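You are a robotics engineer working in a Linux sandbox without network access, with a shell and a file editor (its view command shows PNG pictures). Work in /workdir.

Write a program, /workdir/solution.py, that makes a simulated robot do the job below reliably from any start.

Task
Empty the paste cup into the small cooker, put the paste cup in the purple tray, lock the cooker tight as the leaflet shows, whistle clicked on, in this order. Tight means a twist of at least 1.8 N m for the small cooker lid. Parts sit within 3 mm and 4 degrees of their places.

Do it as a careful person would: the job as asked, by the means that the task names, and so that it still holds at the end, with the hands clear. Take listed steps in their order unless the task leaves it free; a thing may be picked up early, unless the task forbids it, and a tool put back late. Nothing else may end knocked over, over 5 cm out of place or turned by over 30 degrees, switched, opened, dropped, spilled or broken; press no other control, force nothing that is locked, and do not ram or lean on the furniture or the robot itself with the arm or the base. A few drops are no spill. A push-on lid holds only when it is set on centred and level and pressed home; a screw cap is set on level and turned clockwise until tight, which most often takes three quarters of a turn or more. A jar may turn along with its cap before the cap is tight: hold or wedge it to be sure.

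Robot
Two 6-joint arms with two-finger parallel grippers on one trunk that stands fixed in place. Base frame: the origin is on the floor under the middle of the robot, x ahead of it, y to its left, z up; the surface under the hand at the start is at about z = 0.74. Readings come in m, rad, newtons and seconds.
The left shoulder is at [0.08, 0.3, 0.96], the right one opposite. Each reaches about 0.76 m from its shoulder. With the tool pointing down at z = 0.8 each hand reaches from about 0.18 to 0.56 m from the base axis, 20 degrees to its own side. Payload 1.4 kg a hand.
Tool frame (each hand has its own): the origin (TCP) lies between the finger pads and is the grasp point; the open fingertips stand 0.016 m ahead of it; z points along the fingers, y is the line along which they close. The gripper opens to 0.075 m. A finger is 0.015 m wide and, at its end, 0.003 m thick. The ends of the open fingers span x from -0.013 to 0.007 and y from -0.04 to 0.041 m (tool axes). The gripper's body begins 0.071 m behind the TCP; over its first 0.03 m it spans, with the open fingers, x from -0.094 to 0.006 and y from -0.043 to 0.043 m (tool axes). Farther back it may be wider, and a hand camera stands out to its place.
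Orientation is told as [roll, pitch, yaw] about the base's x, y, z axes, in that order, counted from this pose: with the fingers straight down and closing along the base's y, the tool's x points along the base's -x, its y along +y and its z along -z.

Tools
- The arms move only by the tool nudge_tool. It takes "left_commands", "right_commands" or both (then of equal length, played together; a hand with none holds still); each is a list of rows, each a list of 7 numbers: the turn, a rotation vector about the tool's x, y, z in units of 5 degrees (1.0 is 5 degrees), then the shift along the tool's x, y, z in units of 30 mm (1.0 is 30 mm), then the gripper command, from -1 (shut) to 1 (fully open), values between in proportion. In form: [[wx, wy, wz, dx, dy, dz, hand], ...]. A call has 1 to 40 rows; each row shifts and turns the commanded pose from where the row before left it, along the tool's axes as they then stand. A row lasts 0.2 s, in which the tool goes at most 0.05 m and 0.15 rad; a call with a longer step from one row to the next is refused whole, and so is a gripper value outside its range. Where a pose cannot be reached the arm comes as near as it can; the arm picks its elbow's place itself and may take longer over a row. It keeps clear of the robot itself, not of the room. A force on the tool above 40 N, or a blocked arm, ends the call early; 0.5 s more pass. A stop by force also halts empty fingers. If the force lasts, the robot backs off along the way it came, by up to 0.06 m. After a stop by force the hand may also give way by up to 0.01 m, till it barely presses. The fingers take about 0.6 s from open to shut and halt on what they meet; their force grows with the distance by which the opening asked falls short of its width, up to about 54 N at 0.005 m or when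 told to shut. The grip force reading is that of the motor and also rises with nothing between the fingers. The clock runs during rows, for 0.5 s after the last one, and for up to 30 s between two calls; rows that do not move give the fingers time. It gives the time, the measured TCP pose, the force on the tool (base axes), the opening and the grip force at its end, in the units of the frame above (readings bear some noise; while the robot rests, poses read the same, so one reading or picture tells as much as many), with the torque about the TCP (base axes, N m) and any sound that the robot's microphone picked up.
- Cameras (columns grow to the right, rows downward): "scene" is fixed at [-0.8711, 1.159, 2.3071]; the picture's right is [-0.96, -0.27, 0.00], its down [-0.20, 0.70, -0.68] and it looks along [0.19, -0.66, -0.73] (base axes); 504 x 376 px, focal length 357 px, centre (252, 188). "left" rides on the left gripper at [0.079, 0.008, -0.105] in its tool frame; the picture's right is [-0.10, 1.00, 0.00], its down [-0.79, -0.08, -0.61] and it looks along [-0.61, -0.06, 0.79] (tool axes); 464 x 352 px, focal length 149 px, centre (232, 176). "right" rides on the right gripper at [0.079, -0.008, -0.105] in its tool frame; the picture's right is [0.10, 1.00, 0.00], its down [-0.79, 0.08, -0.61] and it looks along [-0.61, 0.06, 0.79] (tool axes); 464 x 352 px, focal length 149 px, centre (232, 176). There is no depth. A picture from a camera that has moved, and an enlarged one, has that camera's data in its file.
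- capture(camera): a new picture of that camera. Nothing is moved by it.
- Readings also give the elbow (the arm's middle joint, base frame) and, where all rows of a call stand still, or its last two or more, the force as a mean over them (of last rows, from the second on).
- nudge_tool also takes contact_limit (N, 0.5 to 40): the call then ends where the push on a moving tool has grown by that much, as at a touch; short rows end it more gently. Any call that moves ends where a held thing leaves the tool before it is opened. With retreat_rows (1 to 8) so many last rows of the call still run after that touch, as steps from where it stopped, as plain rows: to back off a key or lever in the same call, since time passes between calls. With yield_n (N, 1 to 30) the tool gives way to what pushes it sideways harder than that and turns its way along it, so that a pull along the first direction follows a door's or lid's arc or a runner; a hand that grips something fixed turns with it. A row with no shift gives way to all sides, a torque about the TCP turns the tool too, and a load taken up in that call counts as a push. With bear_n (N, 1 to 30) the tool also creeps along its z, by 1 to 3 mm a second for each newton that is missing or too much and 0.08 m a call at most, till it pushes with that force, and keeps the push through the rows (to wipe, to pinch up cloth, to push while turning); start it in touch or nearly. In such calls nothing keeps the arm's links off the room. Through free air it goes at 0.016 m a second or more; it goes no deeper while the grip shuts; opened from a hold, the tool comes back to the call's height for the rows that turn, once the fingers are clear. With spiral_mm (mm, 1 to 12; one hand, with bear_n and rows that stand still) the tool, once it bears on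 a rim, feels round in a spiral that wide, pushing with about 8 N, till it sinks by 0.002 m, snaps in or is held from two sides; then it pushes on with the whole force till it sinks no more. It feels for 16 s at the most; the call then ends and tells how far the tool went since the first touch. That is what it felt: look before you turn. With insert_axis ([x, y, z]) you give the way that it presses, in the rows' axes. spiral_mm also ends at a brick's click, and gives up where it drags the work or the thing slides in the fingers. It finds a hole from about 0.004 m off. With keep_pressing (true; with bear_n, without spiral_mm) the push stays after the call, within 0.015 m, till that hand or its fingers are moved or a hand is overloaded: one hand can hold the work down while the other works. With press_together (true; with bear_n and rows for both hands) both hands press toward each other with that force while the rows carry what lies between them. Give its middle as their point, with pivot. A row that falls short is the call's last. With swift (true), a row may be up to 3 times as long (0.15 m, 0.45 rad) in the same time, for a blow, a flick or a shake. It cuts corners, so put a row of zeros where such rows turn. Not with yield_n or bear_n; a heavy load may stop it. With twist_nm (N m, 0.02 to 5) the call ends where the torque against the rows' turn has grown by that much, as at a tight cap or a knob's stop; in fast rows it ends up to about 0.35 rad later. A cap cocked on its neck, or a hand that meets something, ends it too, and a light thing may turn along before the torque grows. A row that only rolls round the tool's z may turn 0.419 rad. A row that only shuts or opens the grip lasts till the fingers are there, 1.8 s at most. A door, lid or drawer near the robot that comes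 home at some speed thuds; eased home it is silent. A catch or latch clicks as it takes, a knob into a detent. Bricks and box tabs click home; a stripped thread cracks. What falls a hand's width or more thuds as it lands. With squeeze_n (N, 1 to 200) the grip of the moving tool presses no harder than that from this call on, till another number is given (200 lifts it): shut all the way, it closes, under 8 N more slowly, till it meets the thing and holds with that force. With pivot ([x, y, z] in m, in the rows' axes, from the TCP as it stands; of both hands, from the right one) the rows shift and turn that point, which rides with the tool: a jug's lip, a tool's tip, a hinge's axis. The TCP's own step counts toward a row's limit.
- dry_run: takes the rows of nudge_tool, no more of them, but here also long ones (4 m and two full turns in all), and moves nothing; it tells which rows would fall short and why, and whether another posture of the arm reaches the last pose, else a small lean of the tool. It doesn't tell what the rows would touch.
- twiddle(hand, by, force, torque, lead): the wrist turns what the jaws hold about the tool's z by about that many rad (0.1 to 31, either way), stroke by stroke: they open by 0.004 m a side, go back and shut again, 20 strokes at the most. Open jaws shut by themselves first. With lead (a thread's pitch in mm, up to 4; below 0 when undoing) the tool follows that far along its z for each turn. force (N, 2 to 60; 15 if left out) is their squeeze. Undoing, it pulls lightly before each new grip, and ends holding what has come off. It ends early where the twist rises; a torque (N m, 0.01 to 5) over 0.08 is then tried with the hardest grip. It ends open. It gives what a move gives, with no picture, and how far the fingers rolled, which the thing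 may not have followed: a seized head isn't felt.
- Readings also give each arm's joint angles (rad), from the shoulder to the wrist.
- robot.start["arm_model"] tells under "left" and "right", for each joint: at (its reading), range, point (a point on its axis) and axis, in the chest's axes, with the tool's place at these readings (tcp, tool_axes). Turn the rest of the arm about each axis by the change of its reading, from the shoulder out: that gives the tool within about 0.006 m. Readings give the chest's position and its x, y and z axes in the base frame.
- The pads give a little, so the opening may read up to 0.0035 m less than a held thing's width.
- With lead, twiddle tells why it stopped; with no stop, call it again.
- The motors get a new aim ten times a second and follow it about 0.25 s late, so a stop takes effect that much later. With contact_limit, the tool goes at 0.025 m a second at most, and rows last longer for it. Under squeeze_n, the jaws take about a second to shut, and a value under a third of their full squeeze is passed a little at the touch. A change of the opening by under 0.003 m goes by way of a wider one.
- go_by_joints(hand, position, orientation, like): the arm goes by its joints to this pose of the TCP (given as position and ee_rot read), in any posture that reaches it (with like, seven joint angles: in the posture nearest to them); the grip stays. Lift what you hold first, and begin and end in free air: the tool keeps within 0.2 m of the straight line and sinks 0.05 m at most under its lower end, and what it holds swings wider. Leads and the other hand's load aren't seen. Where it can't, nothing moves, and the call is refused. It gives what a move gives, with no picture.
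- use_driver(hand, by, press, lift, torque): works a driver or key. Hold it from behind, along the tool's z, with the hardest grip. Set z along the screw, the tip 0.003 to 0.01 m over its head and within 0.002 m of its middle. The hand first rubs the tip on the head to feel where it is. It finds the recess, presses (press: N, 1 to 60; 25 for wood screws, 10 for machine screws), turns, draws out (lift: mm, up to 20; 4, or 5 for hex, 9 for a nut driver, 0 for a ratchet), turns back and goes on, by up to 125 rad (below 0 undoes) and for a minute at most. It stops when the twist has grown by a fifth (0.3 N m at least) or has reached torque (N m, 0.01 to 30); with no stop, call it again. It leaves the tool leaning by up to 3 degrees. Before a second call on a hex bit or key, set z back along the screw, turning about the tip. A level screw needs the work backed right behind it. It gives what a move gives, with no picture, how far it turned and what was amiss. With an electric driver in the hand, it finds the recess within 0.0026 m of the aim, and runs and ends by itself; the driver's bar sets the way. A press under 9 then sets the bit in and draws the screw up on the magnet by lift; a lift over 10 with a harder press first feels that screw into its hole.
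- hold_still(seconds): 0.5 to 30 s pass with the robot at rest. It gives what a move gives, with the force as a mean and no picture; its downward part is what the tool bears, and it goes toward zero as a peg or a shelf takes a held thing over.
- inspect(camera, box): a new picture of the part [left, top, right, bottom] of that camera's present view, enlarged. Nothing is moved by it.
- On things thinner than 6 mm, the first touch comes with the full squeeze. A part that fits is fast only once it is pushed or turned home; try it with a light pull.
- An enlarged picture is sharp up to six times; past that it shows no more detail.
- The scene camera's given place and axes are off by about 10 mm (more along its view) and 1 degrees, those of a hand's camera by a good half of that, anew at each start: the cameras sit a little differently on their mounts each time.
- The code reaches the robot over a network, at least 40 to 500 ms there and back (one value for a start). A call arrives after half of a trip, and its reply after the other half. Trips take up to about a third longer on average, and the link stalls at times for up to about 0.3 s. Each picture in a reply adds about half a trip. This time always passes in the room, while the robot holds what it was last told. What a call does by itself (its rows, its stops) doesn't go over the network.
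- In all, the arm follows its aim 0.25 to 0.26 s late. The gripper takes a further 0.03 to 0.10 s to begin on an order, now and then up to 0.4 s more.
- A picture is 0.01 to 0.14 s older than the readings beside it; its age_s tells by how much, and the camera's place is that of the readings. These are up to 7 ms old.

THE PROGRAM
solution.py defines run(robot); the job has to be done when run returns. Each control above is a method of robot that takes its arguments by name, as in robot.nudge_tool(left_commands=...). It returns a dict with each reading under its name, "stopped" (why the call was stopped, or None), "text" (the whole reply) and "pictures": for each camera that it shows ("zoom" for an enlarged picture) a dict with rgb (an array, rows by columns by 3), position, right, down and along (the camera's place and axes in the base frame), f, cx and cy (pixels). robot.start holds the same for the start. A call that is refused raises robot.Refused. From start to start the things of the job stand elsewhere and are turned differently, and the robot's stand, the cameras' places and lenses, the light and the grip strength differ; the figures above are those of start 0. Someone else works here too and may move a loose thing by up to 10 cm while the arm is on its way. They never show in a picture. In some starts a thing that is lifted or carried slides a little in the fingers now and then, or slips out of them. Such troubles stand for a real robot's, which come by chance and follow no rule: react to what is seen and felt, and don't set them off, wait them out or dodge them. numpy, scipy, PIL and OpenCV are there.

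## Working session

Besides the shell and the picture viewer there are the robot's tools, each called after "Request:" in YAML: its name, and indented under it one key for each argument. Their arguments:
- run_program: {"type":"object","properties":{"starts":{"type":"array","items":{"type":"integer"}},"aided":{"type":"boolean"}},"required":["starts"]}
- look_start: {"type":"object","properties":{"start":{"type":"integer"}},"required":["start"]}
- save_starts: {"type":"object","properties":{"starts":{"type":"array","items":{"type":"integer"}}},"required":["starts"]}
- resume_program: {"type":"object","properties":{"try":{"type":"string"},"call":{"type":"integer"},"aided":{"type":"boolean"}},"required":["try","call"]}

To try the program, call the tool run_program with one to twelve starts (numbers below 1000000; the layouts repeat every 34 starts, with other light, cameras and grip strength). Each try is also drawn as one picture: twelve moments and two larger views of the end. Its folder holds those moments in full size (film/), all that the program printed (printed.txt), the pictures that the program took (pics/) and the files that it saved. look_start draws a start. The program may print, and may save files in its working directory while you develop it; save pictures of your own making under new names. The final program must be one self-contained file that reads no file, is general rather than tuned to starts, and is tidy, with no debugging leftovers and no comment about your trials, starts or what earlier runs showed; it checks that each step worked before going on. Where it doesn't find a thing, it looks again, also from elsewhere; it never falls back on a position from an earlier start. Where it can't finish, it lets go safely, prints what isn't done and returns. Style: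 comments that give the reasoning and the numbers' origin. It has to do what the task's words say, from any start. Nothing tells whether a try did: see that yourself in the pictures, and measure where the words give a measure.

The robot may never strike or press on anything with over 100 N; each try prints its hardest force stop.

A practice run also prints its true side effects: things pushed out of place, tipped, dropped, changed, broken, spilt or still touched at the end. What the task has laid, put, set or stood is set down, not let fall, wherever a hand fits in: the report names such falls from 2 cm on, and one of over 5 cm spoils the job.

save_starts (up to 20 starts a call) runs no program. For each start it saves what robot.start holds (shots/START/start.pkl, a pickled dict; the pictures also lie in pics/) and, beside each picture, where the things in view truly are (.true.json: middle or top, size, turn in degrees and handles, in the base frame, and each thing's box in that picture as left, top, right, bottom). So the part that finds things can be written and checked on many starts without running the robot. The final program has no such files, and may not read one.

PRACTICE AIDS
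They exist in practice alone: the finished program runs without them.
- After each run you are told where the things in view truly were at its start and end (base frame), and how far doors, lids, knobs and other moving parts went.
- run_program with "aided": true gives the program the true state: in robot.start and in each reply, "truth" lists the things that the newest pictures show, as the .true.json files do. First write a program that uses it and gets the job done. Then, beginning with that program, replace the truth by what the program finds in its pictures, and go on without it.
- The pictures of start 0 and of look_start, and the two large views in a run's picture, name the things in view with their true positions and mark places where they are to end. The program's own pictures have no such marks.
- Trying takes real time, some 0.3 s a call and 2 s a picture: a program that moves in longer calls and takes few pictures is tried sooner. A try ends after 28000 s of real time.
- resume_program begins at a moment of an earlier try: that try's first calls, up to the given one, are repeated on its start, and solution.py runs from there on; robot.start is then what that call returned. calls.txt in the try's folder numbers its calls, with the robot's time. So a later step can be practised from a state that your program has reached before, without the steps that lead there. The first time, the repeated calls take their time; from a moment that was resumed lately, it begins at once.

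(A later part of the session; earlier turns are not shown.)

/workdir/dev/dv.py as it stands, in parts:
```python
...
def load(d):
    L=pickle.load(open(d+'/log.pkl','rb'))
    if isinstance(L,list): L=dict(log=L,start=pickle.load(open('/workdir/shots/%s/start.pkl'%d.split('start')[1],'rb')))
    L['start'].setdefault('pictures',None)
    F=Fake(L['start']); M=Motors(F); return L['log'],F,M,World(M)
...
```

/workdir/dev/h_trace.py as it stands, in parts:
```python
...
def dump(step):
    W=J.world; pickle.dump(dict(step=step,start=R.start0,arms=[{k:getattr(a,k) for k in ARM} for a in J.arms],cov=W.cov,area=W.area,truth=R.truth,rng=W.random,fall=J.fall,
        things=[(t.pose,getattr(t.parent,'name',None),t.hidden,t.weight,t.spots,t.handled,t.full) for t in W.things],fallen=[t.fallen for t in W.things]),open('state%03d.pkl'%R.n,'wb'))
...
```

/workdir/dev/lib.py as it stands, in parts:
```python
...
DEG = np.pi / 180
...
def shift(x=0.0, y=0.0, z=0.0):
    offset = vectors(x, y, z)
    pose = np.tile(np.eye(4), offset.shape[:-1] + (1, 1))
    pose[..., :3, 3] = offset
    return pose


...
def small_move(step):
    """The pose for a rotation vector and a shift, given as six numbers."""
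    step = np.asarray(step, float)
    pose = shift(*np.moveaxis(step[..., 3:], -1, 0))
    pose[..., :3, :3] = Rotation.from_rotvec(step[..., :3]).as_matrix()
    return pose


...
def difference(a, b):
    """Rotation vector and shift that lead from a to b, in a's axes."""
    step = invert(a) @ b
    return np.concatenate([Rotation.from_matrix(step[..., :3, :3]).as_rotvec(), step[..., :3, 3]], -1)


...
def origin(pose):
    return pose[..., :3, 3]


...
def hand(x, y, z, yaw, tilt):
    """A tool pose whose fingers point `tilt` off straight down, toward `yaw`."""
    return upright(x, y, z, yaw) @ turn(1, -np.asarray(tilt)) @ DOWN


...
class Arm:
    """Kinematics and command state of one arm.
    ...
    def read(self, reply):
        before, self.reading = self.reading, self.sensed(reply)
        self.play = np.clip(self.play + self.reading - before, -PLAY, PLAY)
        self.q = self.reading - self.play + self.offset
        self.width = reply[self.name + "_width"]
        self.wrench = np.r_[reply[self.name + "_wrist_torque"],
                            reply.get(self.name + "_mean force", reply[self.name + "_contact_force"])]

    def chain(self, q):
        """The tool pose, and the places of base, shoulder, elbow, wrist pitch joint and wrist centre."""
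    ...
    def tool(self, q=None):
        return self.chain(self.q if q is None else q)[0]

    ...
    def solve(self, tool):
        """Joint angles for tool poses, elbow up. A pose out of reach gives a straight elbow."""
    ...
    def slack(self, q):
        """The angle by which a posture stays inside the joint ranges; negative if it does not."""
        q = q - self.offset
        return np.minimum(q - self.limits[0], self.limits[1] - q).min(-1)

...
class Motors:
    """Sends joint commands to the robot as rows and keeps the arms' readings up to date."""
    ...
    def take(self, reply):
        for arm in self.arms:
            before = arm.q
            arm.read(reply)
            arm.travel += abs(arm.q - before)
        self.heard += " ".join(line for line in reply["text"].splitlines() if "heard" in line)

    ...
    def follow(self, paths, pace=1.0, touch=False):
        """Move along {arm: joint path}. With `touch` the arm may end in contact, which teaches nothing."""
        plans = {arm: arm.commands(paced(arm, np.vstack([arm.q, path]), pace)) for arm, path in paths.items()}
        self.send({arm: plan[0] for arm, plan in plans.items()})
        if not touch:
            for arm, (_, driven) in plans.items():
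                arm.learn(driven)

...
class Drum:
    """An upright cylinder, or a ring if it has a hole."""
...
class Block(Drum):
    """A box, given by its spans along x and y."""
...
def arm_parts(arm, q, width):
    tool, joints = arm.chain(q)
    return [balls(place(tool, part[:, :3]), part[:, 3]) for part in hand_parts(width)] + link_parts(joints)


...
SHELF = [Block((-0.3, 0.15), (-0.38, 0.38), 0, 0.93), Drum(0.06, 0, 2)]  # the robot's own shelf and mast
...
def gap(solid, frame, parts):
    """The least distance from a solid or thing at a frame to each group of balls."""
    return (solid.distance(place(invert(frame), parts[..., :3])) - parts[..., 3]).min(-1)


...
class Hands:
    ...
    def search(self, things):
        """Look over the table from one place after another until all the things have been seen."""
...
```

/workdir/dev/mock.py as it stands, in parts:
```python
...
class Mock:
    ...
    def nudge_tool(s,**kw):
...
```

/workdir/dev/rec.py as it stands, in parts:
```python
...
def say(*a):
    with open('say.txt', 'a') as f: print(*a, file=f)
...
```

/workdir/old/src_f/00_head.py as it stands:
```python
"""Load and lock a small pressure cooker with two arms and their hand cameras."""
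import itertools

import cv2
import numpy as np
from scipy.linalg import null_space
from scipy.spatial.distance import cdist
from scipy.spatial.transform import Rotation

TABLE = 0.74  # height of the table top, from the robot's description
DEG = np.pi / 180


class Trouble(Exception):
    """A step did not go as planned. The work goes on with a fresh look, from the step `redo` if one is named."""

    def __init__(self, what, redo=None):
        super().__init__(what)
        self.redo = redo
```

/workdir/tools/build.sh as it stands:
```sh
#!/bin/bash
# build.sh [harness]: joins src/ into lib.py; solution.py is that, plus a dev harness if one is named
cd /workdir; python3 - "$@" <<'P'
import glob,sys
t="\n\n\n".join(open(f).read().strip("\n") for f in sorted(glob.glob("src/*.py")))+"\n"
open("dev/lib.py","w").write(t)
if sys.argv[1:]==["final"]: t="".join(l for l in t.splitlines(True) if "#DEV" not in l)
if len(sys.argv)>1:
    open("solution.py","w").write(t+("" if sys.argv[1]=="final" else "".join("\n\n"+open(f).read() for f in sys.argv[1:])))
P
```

View /workdir/runs/031_start11/film.png

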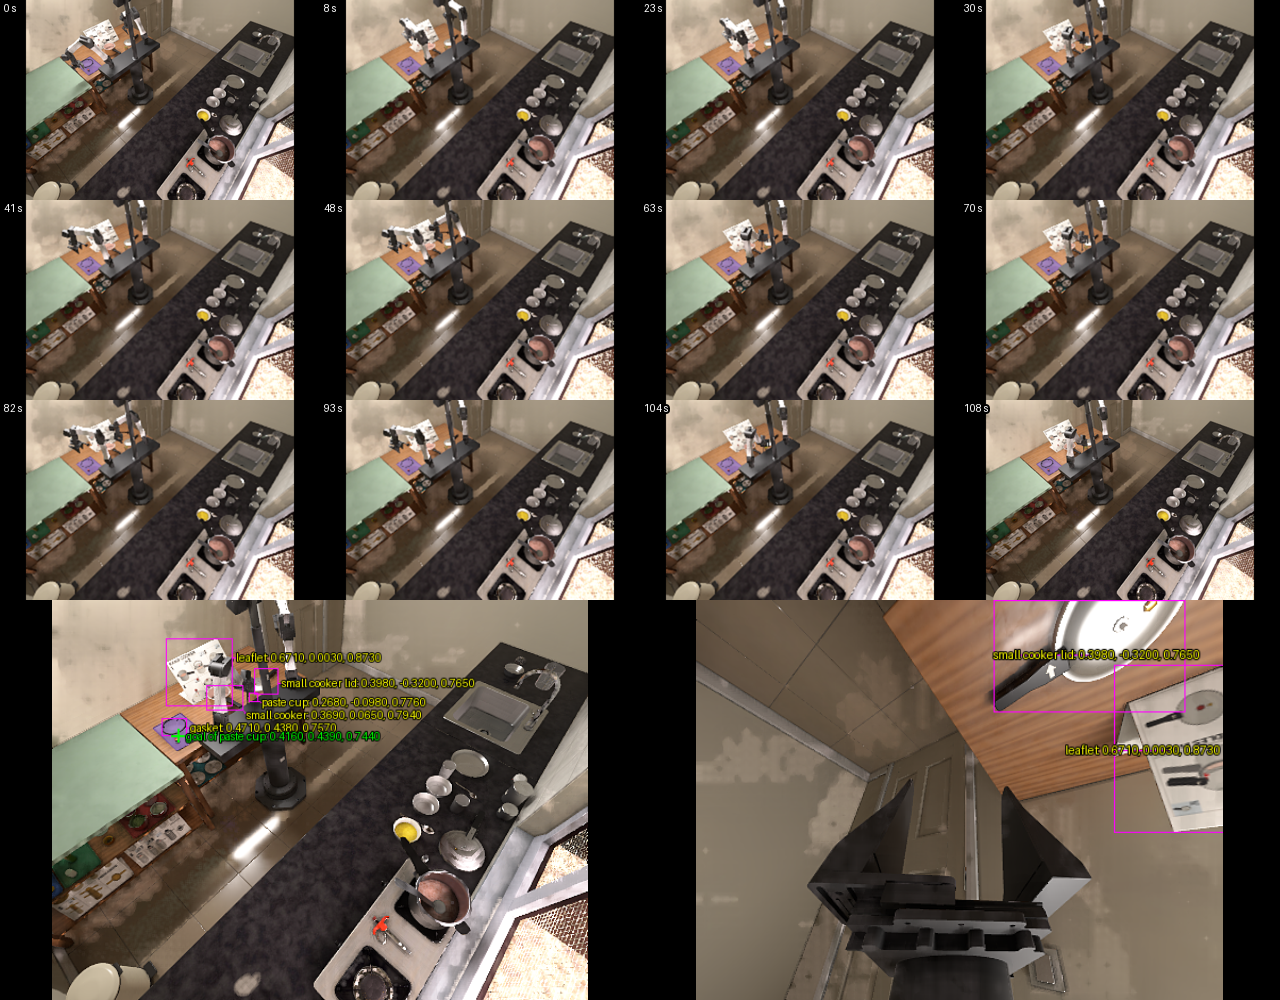

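```bash
cd /workdir && cat > dev/x_guard.py <<'P'
def run(robot):
    import pickle
    M=Motors(robot); rng=np.random.default_rng(1); out=[]
    def g(a,q): return min(gap(s,np.eye(4),p) for s in SHELF for i,p in enumerate(arm_parts(a,q,.075)) if i!=5)
    def rows(P):
        s=difference(P[:-1],P[1:]); return [np.r_[x[:3]/(5*DEG),x[3:]/.03,1].tolist() for x in s]
    a=M.arms[0]
    M.follow({M.arms[1]:np.linspace(M.arms[1].q,M.arms[1].solve(hand(0.3,-0.48,1.08,-35*DEG,20*DEG)),20)})
    while len(out)<260:
        T=hand(.42,rng.uniform(-.2,.6),rng.uniform(.76,1.0),rng.uniform(-180,180)*DEG,rng.uniform(0,65)*DEG)
        down=rng.random()<.3
        if down: T[0,3]=rng.uniform(.17,.33); T[2,3]=1.05
        P=(shift(z=-np.arange(60)*.005) if down else shift(-np.arange(60)*.005))@T; Q=a.solve(P); G=np.array([g(a,q) for q in Q]); ok=a.slack(Q)>2*DEG
        i=np.argmax(G<.07); j=min(np.argmax(G<-.015) or 59,i+28)
        if not (G[i]<.07 and i>0 and ok[i-1:j+1].all() and G[j]<.005): continue
        way=a.tool(np.linspace(a.command,Q[i-1],9))
        if min(g(a,q) for q in np.linspace(a.command,Q[i-1],9))<.05: continue
        Ps=np.vstack([way,P[i:j+1]])
        try: r=robot.dry_run(left_commands=rows(Ps))
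        except robot.Refused as e: say('refused',e); continue
        out.append((a.solve(Ps),r['text']))
        if len(out)<4: say(r['text'][:900])
    pickle.dump((dict((k,v) for k,v in robot.start.items() if k!='pictures'),out),open('guard.pkl','wb'))
P
tools/build.sh dev/rec.py dev/x_guard.py
```

```text
(no output)
```

Request:
run_program:
  starts: [11]
  aided: true

```text
start 11: the program ran to its end; ended at 324 s after 261 calls; force stops 0; side effects: none; picture: runs/036_start11/film.png
truly, at the start (base frame, m): paste cup middle [0.268, -0.098, 0.776], turned -88.0 degrees; small cooker middle [0.369, 0.065, 0.794], turned -174.0 degrees; kanji tray top [0.416, 0.439, 0.744], turned -92.0 degrees; gasket middle [0.471, 0.438, 0.757], turned -92.0 degrees; small cooker lid middle [0.398, -0.32, 0.765], turned -82.0 degrees; red-topped whistle middle [0.332, 0.502, 0.759], turned 88.0 degrees; purple tray middle [0.416, 0.439, 0.747], turned -92.0 degrees; leaflet middle [0.671, 0.003, 0.873], turned -90.0 degrees
truly, at the end (base frame, m): paste cup middle [0.268, -0.098, 0.776], turned -88.0 degrees; small cooker middle [0.369, 0.065, 0.794], turned -174.0 degrees; kanji tray top [0.416, 0.439, 0.744], turned -92.0 degrees; gasket middle [0.471, 0.438, 0.757], turned -92.0 degrees; small cooker lid middle [0.398, -0.32, 0.765], turned -82.0 degrees; red-topped whistle middle [0.332, 0.502, 0.759], turned 88.0 degrees; purple tray middle [0.416, 0.439, 0.747], turned -92.0 degrees
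```

```bash
cd /workdir; cat $(ls -d runs/*_start11 | tail -1)/say.txt | cut -c1-900 | head -30
```

```text
left hand would fall short: row 24, 25, 26, 27, 28 (row 24: the arm would meet the robot's body; short by 0.005 m and 0.0 rad; no clear posture reaches the last pose from here)
left hand would fall short: row 19, 20, 21, 22, 23, 24, 25, 26 (row 19: the arm would meet the robot's body; short by 0.005 m and 0.0 rad; no clear posture reaches the last pose from here; it does with the tool turned by [-0.244, 0.0, -0.07] rad about the base axes)
every row is in reach
```

```bash
cd /workdir && cat > dev/t_guard.py <<'P'
import sys,pickle,re; sys.path[:0]=['/workdir/dev']
from lib import *
from scipy.optimize import minimize
np.set_printoptions(precision=3,suppress=True,linewidth=200)
S,out=pickle.load(open('runs/036_start11/guard.pkl','rb')); a=Arm(S,'left'); D=[]
for Q,t in out:
    m=re.search(r'\(row (\d+): ([^;]*);',t)
    if m and 'body' in m[2]: D.append((Q[int(m[1])-1],True))
    elif not m: D.append((Q[-1],False))
    else: print(t[:150])
def parts(q): return [p for i,p in enumerate(arm_parts(a,q,.075)) if i!=5]
if __name__=='__main__':
  names='f1 f2 body wrist cam fore link'.split()
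  G=np.array([[min(gap(s,np.eye(4),p) for s in SHELF) for p in parts(q)] for q,b in D]); B=np.array([b for q,b in D])
  print(len(D),B.sum())
  for k,n in enumerate(names):
    s=G.argmin(1)==k
    print(n,'blocked at',np.sort(G[s&B].min(1)*1e3).round().astype(int),'\n   free at',np.sort(G[s&~B].min(1)*1e3).round().astype(int))
P
python3 dev/t_guard.py
```

```text
260 125
f1 blocked at [-11 -10  -9  -9  -5  -1   1   4   5   6   7  13  13  14  15  15  15  16  16  17  17  17  17  18  19  19  19  19  19  20  20  21  23  26  27  28  34] 
   free at [-19 -19 -19 -19 -19 -19 -19 -18 -18 -18 -18 -17 -17 -16 -16 -16 -16 -16 -16 -16 -16 -16 -16 -16 -15 -13 -12 -11 -10  -8  -8  -7  -4  -4  -3  -2   2   3   3]
f2 blocked at [-9 -8 -7 -5  0  0  1  2  3  3  7  8 10 17 18] 
   free at [-18 -17 -15  -7  -5]
body blocked at [-2 -1  0  1  4  4  6  7 10 12 15 15 15 15 17 21 22 27 27 27 29 50] 
   free at [-8 -4  1]
wrist blocked at [] 
   free at []
cam blocked at [-15 -14 -13  -9  -9  -6  -2  -2   0   2   3   3   5   6   7   7   8   8   8   9   9  10  11  11  11  12  12  14  14  14  14  15  15  15  16  16  16  18  19  19  20  21  21  21  23  25  34  58  69] 
   free at [-20 -20 -20 -20 -20 -19 -19 -19 -19 -19 -19 -19 -19 -19 -18 -18 -18 -18 -18 -18 -18 -18 -18 -18 -18 -18 -18 -18 -18 -18 -17 -17 -17 -17 -17 -17 -17 -17 -16 -16 -16 -16 -16 -16 -16 -16 -16 -16 -16
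 -16 -15 -15 -15 -15 -15 -15 -15 -15 -14 -14 -11 -11 -10  -9  -9  -8  -8  -8  -8  -7  -6  -5  -4  -4  -2  -1   0   1   1   1   2   2   2   3   4   5]
fore blocked at [] 
   free at [3]
link blocked at [11 16] 
   free at [-16]
```

```bash
cd /workdir && cat > tmp/t2.py <<'P'
import sys; sys.path[:0]=['/workdir/dev']
from t_guard import *
from scipy.optimize import differential_evolution
Qb=np.array([q for q,b in D if b]); Qf=[]
for Q,t in out:
    m=re.search(r'\(row (\d+): ([^;]*);',t); Qf+=list(Q[8:int(m[1]) if m else None][::-2][:8])
Qf=np.array(Qf); Pb,Pf=parts(Qb),parts(Qf)
def gaps(x,P):
    s=Block((-.3,x[0]),(-x[1],x[1]),x[2],x[3]); mast=Drum(x[4],0,2); mg=[x[5],x[5],x[6],x[7],x[8],x[9],x[9]]
    return np.array([np.minimum(gap(s,np.eye(4),p),gap(mast,np.eye(4),p))-m for p,m in zip(P,mg)])
def cost(x):
    b,f=gaps(x,Pb).min(0),gaps(x,Pf).min(0)
    return np.mean(np.minimum(abs(b-.002),.02))+np.minimum(np.maximum(-f,0),.02).mean()*3
r=differential_evolution(cost,[(.1,.2),(.3,.45),(.75,.93),(.88,.97),(.03,.15)]+[(0,.04)]*5,maxiter=40,popsize=8,seed=0,polish=False)
print(r.x,r.fun); b=gaps(r.x,Pb); print(np.sort(b.min(0)*1e3).round()); print(np.bincount(b.argmin(0))); print(np.sort(gaps(r.x,Pf).min(0)*1e3).round()[:60])
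for i in np.argsort(-b.min(0))[:8]:
    T,J=a.chain(Qb[i]); print(b[:,i]*1e3,origin(T),T[:3,2],Qb[i]/DEG)
P
OMP_NUM_THREADS=1 python3 tmp/t2.py
```

```text
[0.156 0.414 0.763 0.88  0.04  0.    0.012 0.023 0.    0.009] 0.008831688195856188
[-16. -12. -10.  -9.  -8.  -6.  -6.  -4.  -4.  -4.  -4.  -4.  -3.  -3.  -3.  -3.  -3.  -2.  -2.  -2.  -2.  -1.  -1.  -1.  -1.  -1.  -1.  -1.  -1.  -0.  -0.  -0.  -0.   0.   0.   0.   1.   1.   1.
   1.   1.   1.   1.   1.   1.   1.   2.   2.   2.   2.   2.   2.   3.   3.   3.   3.   3.   4.   4.   4.   4.   4.   5.   5.   5.   5.   5.   5.   5.   6.   6.   6.   7.   7.   7.   7.   8.   8.
   8.   8.   8.   8.   8.   9.   9.   9.   9.   9.  10.  10.  10.  10.  11.  12.  12.  13.  13.  13.  13.  13.  13.  13.  14.  14.  15.  16.  26.  31.  35.  36.  42.  43.  44.  44.  51.  52.  53.
  54.  59.  60.  64.  84.  84. 108. 112.]
[22 21 36  2 44]
[-26. -25. -23. -23. -22. -21. -20. -20. -19. -17. -16. -16. -16. -16. -16. -16. -15. -15. -15. -15. -15. -14. -13. -13. -13. -13. -13. -12. -12. -12. -12. -12. -12. -12. -11. -11. -11. -11. -10.
 -10. -10. -10.  -9.  -9.  -9.  -9.  -9.  -9.  -9.  -8.  -8.  -8.  -8.  -8.  -8.  -8.  -7.  -7.  -7.  -6.]
[117.435 111.758 156.729 174.979 118.867 123.107 221.39 ] [0.174 0.429 1.   ] [ 0.34   0.621 -0.707] [  36.558 -144.586  123.533  -21.226   17.233  -18.046]
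[144.216 123.725 160.573 178.801 107.631 172.894 216.676] [0.202 0.358 1.015] [ 0.596  0.572 -0.564] [ -17.961 -148.648  123.076   -9.093   46.679  -46.452]
[120.82   88.439 127.6   147.845  83.601 184.632 189.908] [0.21  0.419 0.975] [ 0.346  0.673 -0.653] [  17.07  -140.485  129.81   -28.285   32.824  -33.835]
[ 83.578  99.402 134.303 148.13  120.078 182.591 164.164] [0.179 0.164 0.98 ] [ 0.397 -0.439 -0.806] [ -49.096 -136.465  123.148  -22.952    0.741   -1.01 ]
[109.097  69.506  85.941 111.311  63.971 155.222 156.878] [0.239 0.427 0.915] [ 0.376  0.384 -0.843] [  32.27  -121.874  131.513  -41.431    7.107  -11.289]
[ 91.704  59.519  77.872 104.026  75.327 210.967 150.941] [0.24  0.311 0.887] [ 0.221  0.096 -0.971] [   3.726 -111.011  128.482  -30.639    4.646  -19.097]
[ 58.684  99.85  114.    133.955  91.47  204.236 183.417] [0.21  0.187 0.949] [ 0.367 -0.445 -0.817] [ -30.798 -133.669  128.897  -28.866  -11.23    16.315]
[ 53.55   62.228 100.219 118.659  55.113 172.781 161.817] [0.15  0.205 0.948] [ 0.214 -0.735 -0.643] [  -0.004 -148.676  134.39    -4.093  -47.331   65.683]
```

```bash
cd /workdir && cat > tmp/t2.py <<'P'
import sys; sys.path[:0]=['/workdir/dev']
from t_guard import *
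from scipy.optimize import differential_evolution
Qb=np.array([q for q,b in D if b]); Qf=[]
for Q,t in out:
    m=re.search(r'\(row (\d+): ([^;]*);',t); Qf+=list(Q[8:int(m[1]) if m else None][::-2][:8])
Qf=np.array(Qf); Pb,Pf=parts(Qb),parts(Qf)
def gaps(x,P,split=False):
    s=Block((-.3,x[0]),(-x[1],x[1]),x[2],x[3]); own=Drum(x[4],x[2],x[9]); mg=[0,0,x[5],x[6],x[7],x[8],x[8]]
    g=np.array([[gap(s,np.eye(4),p)-m,gap(own,shift(*a.base[:2]),p)-m+(i>4)] for i,(p,m) in enumerate(zip(P,mg))])
    return g if split else g.min(1)
def cost(x):
    b,f=gaps(x,Pb).min(0),gaps(x,Pf).min(0)
    return np.mean(np.minimum(np.maximum(b-.002,0),.03))*8+np.minimum(np.maximum(-f,0),.03).mean()*5+np.mean(abs(b))*.5
r=differential_evolution(cost,[(.1,.2),(.3,.45),(.7,.93),(.85,.97),(.03,.15),(0,.04),(0,.04),(0,.04),(0,.04),(.95,1.2)],maxiter=60,popsize=8,seed=0,polish=False)
print(r.x,r.fun); b=gaps(r.x,Pb); print(np.sort(b.min(0)*1e3).round()); print(np.bincount(b.argmin(0))); print(np.sort(gaps(r.x,Pf).min(0)*1e3).round()[::8][:40])
g=gaps(r.x,Pb,True)
for i in np.argsort(-b.min(0))[:14]:
    T,J=a.chain(Qb[i]); print((g[:5,0,i]*1e3).round(),(g[:5,1,i]*1e3).round(),origin(T),T[:3,2],(Qb[i]/DEG).round())
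L=pickle.load(open('runs/031_start11/log.pkl','rb')); a2=Arm(L['start'],'left')
for n,m in L['moves']:
    if n in(9,11,13,25,27,38,40,41,43,44):
        a2.read(m); print(n,(gaps(r.x,parts(a2.reading),True)[:,0]*1e3).round())
P
OMP_NUM_THREADS=1 python3 tmp/t2.py
```

```text
[0.169 0.429 0.761 0.858 0.072 0.011 0.004 0.    0.029 0.997] 0.009829843056108381
[-27. -26. -24. -21. -20. -19. -17. -16. -16. -15. -15. -14. -14. -13. -13. -13. -12. -12. -12. -12. -11. -11. -10. -10. -10. -10. -10.  -9.  -9.  -9.  -8.  -8.  -8.  -8.  -8.  -8.  -8.  -7.  -7.
  -7.  -7.  -7.  -6.  -6.  -6.  -6.  -6.  -6.  -6.  -6.  -5.  -5.  -5.  -5.  -5.  -5.  -4.  -4.  -4.  -4.  -4.  -4.  -4.  -4.  -4.  -3.  -3.  -3.  -3.  -3.  -3.  -2.  -2.  -2.  -2.  -2.  -2.  -2.
  -2.  -2.  -1.  -1.  -1.  -1.  -1.  -0.  -0.  -0.  -0.  -0.  -0.  -0.  -0.  -0.  -0.  -0.  -0.   0.   0.   0.   0.   0.   0.   1.   1.   1.   1.   1.   1.   1.   2.   2.   2.   2.   2.   2.   3.
   3.   3.   5.   7.   7.   8.  10.  12.]
[25 19 27  0 54]
[-27. -26. -19. -16. -16. -13. -11. -10.  -9.  -8.  -8.  -7.  -7.  -6.  -6.  -5.  -5.  -4.  -4.  -3.  -2.  -2.  -2.  -1.  -1.  -0.  -0.  -0.   0.   1.   1.   2.   2.   2.   3.   3.   4.   4.   4.
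   4.]
[ 16.  54.  12.  50. 121.] [ 70. 151.  44.  81. 140.] [0.255 0.231 0.811] [-0.02  -0.018 -1.   ] [-30. -93. 136. -42.  -1. 108.]
[10. 86. 13. 52. 80.] [241. 311. 232. 255. 209.] [ 0.23  -0.031  0.804] [-0.095 -0.298 -0.95 ] [-62. -62.  98. -48. -13.  45.]
[83.  8. 15. 52. 94.] [164.  67.  59.  89. 122.] [0.23  0.404 0.803] [-0.147  0.3   -0.943] [ 27. -91. 135. -45.  20. -89.]
[  7.  63.  11.  52. 112.] [136. 232. 128. 157. 186.] [0.215 0.073 0.769] [-0.529 -0.59  -0.61 ] [-33. -61. 119. -47. -52. 104.]
[ 13.  60.   7.  54. 129.] [275. 371. 267. 295. 317.] [ 0.235 -0.073  0.764] [-0.454 -0.328 -0.828] [-57. -47.  84. -39. -34.  87.]
[135.  98. 115. 152.  53.] [109.  69.  32.  41.   5.] [0.245 0.403 0.953] [ 0.555  0.685 -0.471] [   3. -148.  144.  -48.   41.  -28.]
[100.  77. 104. 142.  66.] [122.  99.  66.  67.   3.] [0.22  0.458 0.923] [ 0.361  0.598 -0.716] [  36. -132.  138.  -49.   15.  -17.]
[122.  67.  48.  70.   3.] [348. 251. 243. 273. 305.] [0.305 0.004 0.772] [ 0.497  0.344 -0.797] [-60. -50.  88. -35.  37. -96.]
[106. 113. 168. 203. 142.] [79. 77. 59. 89.  3.] [0.179 0.164 0.98 ] [ 0.397 -0.439 -0.806] [ -49. -136.  123.  -23.    1.   -1.]
[127. 114. 112. 148.  58.] [119.  97.  62.  57.   2.] [0.285 0.29  0.925] [ 0.732  0.147 -0.666] [ -12. -136.  141.  -51.   17.  -16.]
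[ 2. 41.  2. 42. 11.] [ 53. 138.  43.  66.  69.] [0.215 0.413 0.807] [ 0.41  -0.147 -0.9  ] [  45. -100.  142.  -54.  -23.   63.]
[ 18.  86.   2.  50. 111.] [103. 199.  95. 124. 159.] [0.255 0.171 0.769] [-0.163 -0.257 -0.952] [-31. -76. 129. -53. -18.  91.]
[  2.  61.  74.  98. 138.] [ 49. 129.  24.  63. 129.] [0.191 0.443 0.875] [ 0.002 -0.011 -1.   ] [  36. -108.  130.  -22.   -1.  114.]
[133. 129. 180. 216. 141.] [82. 64. 53. 88.  2.] [0.174 0.429 1.   ] [ 0.34   0.621 -0.707] [  37. -145.  124.  -21.   17.  -18.]
9 [ 60. 110.  65. 108.   9. 146. 100.]
11 [ 51. 104.  54.  97.  -3. 133.  88.]
13 [ 51. 104.  54.  96.  -4. 132.  88.]
25 [ 50. 105.  52.  94.  -6. 126.  84.]
27 [ 43. 101.  43.  86. -11. 117.  75.]
38 [ 30.  97.  26.  69. -10.  95.  55.]
40 [ 21.  95.  12.  54. -11.  77.  37.]
41 [ 22.  95.  12.  54. -11.  77.  37.]
43 [ 21.  95.  11.  52. -12.  75.  35.]
44 [ 21.  95.  11.  52. -11.  75.  35.]
```

```bash
cd /workdir && cat > dev/x_guard2.py <<'P'
def run(robot):
    M=Motors(robot); a,b=M.arms
    def go(arm,T,n=10):
        P=arm.tool(arm.command); s=difference(P,T); Ps=P@small_move(np.linspace(0,1,n+1)[:,None]*s); s=difference(Ps[:-1],Ps[1:])
        r=robot.nudge_tool(**{arm.name+'_commands':[np.r_[x[:3]/(5*DEG),x[3:]/.03,1].tolist() for x in s]+[[0]*6+[1]]}); M.take(r); arm.command=arm.solve(T)
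        say(arm.name,'to',origin(T),'at',origin(arm.tool(arm.reading)),r['stopped'],[l for l in r['text'].splitlines() if ':' not in l[:22] or 'reach' in l or 'command' in l])
    go(a,hand(.36,.1,.88,-40*DEG,40*DEG),20)
    go(a,hand(.19,.1,.86,-40*DEG,40*DEG),15)
    go(a,hand(.19,.1,.86,-40*DEG,40*DEG),2)
    go(a,hand(.36,.1,.88,-40*DEG,40*DEG),15)
    go(a,hand(.36,.04,.9,0,20*DEG),15)
    go(b,hand(.36,-.2,.9,0,20*DEG),15)
    go(b,hand(.36,-.02,.9,0,20*DEG),15)
    go(b,hand(.36,-.2,.9,0,20*DEG),15)
P
tools/build.sh dev/rec.py dev/x_guard2.py
```

```text
(no output)
```

Request:
run_program:
  starts: [12]
  aided: true

```text
start 12: the program ran to its end; ended at 28 s after 8 calls; force stops 0; side effects: none; picture: runs/037_start12/film.png
truly, at the start (base frame, m): paste cup middle [0.448, -0.17, 0.776], turned -87.0 degrees; small cooker middle [0.509, -0.007, 0.794], turned 150.0 degrees; kanji tray top [0.532, 0.387, 0.744], turned -92.0 degrees; gasket middle [0.587, 0.385, 0.757], turned -92.0 degrees; small cooker lid middle [0.481, -0.316, 0.765], turned -176.0 degrees; red-topped whistle middle [0.449, 0.449, 0.759], turned 88.0 degrees; purple tray middle [0.532, 0.387, 0.747], turned -92.0 degrees
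truly, at the end (base frame, m): paste cup middle [0.448, -0.17, 0.776], turned -87.0 degrees; small cooker middle [0.509, -0.007, 0.794], turned 150.0 degrees; gasket middle [0.587, 0.385, 0.757], turned -92.0 degrees; small cooker lid middle [0.481, -0.316, 0.765], turned -176.0 degrees; red-topped whistle middle [0.449, 0.449, 0.759], turned 88.0 degrees; purple tray middle [0.532, 0.387, 0.747], turned -92.0 degrees; leaflet middle [0.787, -0.035, 0.873], turned -90.0 degrees
```

```bash
cd /workdir; cat $(ls -d runs/*_start12 | tail -1)/say.txt | cut -c1-600 | head -30
```

```text
left to [0.36 0.1  0.88] at [0.3509 0.1054 0.8762] None ["left joints allow a turn about the tool's z of: [1.92, -2.269]"]
left to [0.19 0.1  0.86] at [0.1986 0.093  0.866 ] None ["left hand out of reach, approached as far as the arm can: row 15 (row 15: the arm would meet the robot's body; short by 0.006 m and 0.0 rad)", "left joints allow a turn about the tool's z of: [0.0, -0.873]"]
left to [0.19 0.1  0.86] at [0.1983 0.0939 0.8656] None ["left joints allow a turn about the tool's z of: [0.0, -0.873]"]
left to [0.36 0.1  0.88] at [0.3605 0.1026 0.8781] None ["left joints allow a turn about the tool's z of: [1.92, -2.269]"]
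left to [0.36 0.04 0.9 ] at [0.3657 0.0417 0.9021] None ["left joints allow a turn about the tool's z of: [2.793, -1.222]"]
right to [ 0.36 -0.2   0.9 ] at [ 0.3589 -0.201   0.8985] None ["right joints allow a turn about the tool's z of: [1.745, -2.443]"]
right to [ 0.36 -0.02  0.9 ] at [ 0.359  -0.1162  0.8999] None ['right hand out of reach, approached as far as the arm can: row 8 (row 8: the arm would meet the other arm; short by 0.01 m and 0.0 rad)', "right joints allow a turn about the tool's z of: [1.396, 0.0]"]
right to [ 0.36 -0.2   0.9 ] at [ 0.3603 -0.2939  0.8989] None ["right joints allow a turn about the tool's z of: [2.094, -2.094]"]
```

```bash
cd /workdir; ls; wc -l src/*.py; cat src/00_head.py src/10_geometry.py
```

```text
dev
old
pics
runs
shots
solution.py
src
start0
tmp
tools
    24 src/00_head.py
    89 src/10_geometry.py
   250 src/20_arm.py
   317 src/30_things.py
   435 src/40_vision.py
   354 src/50_plan.py
   336 src/60_hands.py
   259 src/70_job.py
  2064 total
"""Load and lock a small pressure cooker with two arms and their hand cameras."""
import contextlib
import itertools

import cv2
import numpy as np
from scipy.linalg import null_space
from scipy.spatial.distance import cdist
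from scipy.spatial.transform import Rotation

TABLE = 0.74  # height of the table top, from the robot's description
DEG = np.pi / 180


class Trouble(Exception):
    """A step did not go as planned. The work goes on with a fresh look, from the step `redo` if one is named."""

    def __init__(self, what, redo=None):
        super().__init__(what)
        self.redo = redo


class NoWay(Trouble):
    """An arm has not moved, since it found no free way."""
# ------------------------------------------------------------------ geometry
# Poses are 4 x 4 matrices; all helpers also take stacks of them.

def turn(axis, angle):
    """A rotation about the x (0), y (1) or z (2) axis."""
    angle = np.asarray(angle, float)
    pose = np.tile(np.eye(4), angle.shape + (1, 1))
    i, j = (axis + 1) % 3, (axis + 2) % 3
    pose[..., i, i] = pose[..., j, j] = np.cos(angle)
    pose[..., j, i] = np.sin(angle)
    pose[..., i, j] = -np.sin(angle)
    return pose


def vectors(*parts):
    return np.stack(np.broadcast_arrays(*parts), -1).astype(float)


def shift(x=0.0, y=0.0, z=0.0):
    offset = vectors(x, y, z)
    pose = np.tile(np.eye(4), offset.shape[:-1] + (1, 1))
    pose[..., :3, 3] = offset
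    return pose


def upright(x, y, z, yaw=0.0):
    return shift(x, y, z) @ turn(2, yaw)


def small_move(step):
    """The pose for a rotation vector and a shift, given as six numbers."""
    step = np.asarray(step, float)
    pose = shift(*np.moveaxis(step[..., 3:], -1, 0))
    pose[..., :3, :3] = Rotation.from_rotvec(step[..., :3]).as_matrix()
    return pose


def invert(pose):
    return np.linalg.inv(pose)


def difference(a, b):
    """Rotation vector and shift that lead from a to b, in a's axes."""
    step = invert(a) @ b
    return np.concatenate([Rotation.from_matrix(step[..., :3, :3]).as_rotvec(), step[..., :3, 3]], -1)


def place(pose, points):
    """Points given in the pose's frame, in its parent's frame."""
    return points @ np.swapaxes(pose[..., :3, :3], -1, -2) + pose[..., None, :3, 3]


def origin(pose):
    return pose[..., :3, 3]


def heading(pose):
    return np.arctan2(pose[..., 1, 0], pose[..., 0, 0])


def attitude(pose):
    """A pose without its shift."""
    return shift(*-origin(pose)) @ pose


def lean(pose):
    return np.arccos(np.clip(pose[..., 2, 2], -1, 1))


def length(vector):
    return np.linalg.norm(vector, axis=-1)


def unit(vector):
    return vector / (length(vector)[..., None] + 1e-12)


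def screws(axes, points):
    """Columns (spin, velocity at the base origin) for unit turns about lines."""
    return np.hstack([axes, np.cross(points, axes)]).T


UP = np.array([0.0, 0.0, 1.0])
DOWN = turn(1, np.pi)  # the tool's axes with the fingers straight down


def hand(x, y, z, yaw, tilt):
    """A tool pose whose fingers point `tilt` off straight down, toward `yaw`."""
    return upright(x, y, z, yaw) @ turn(1, -np.asarray(tilt)) @ DOWN
```

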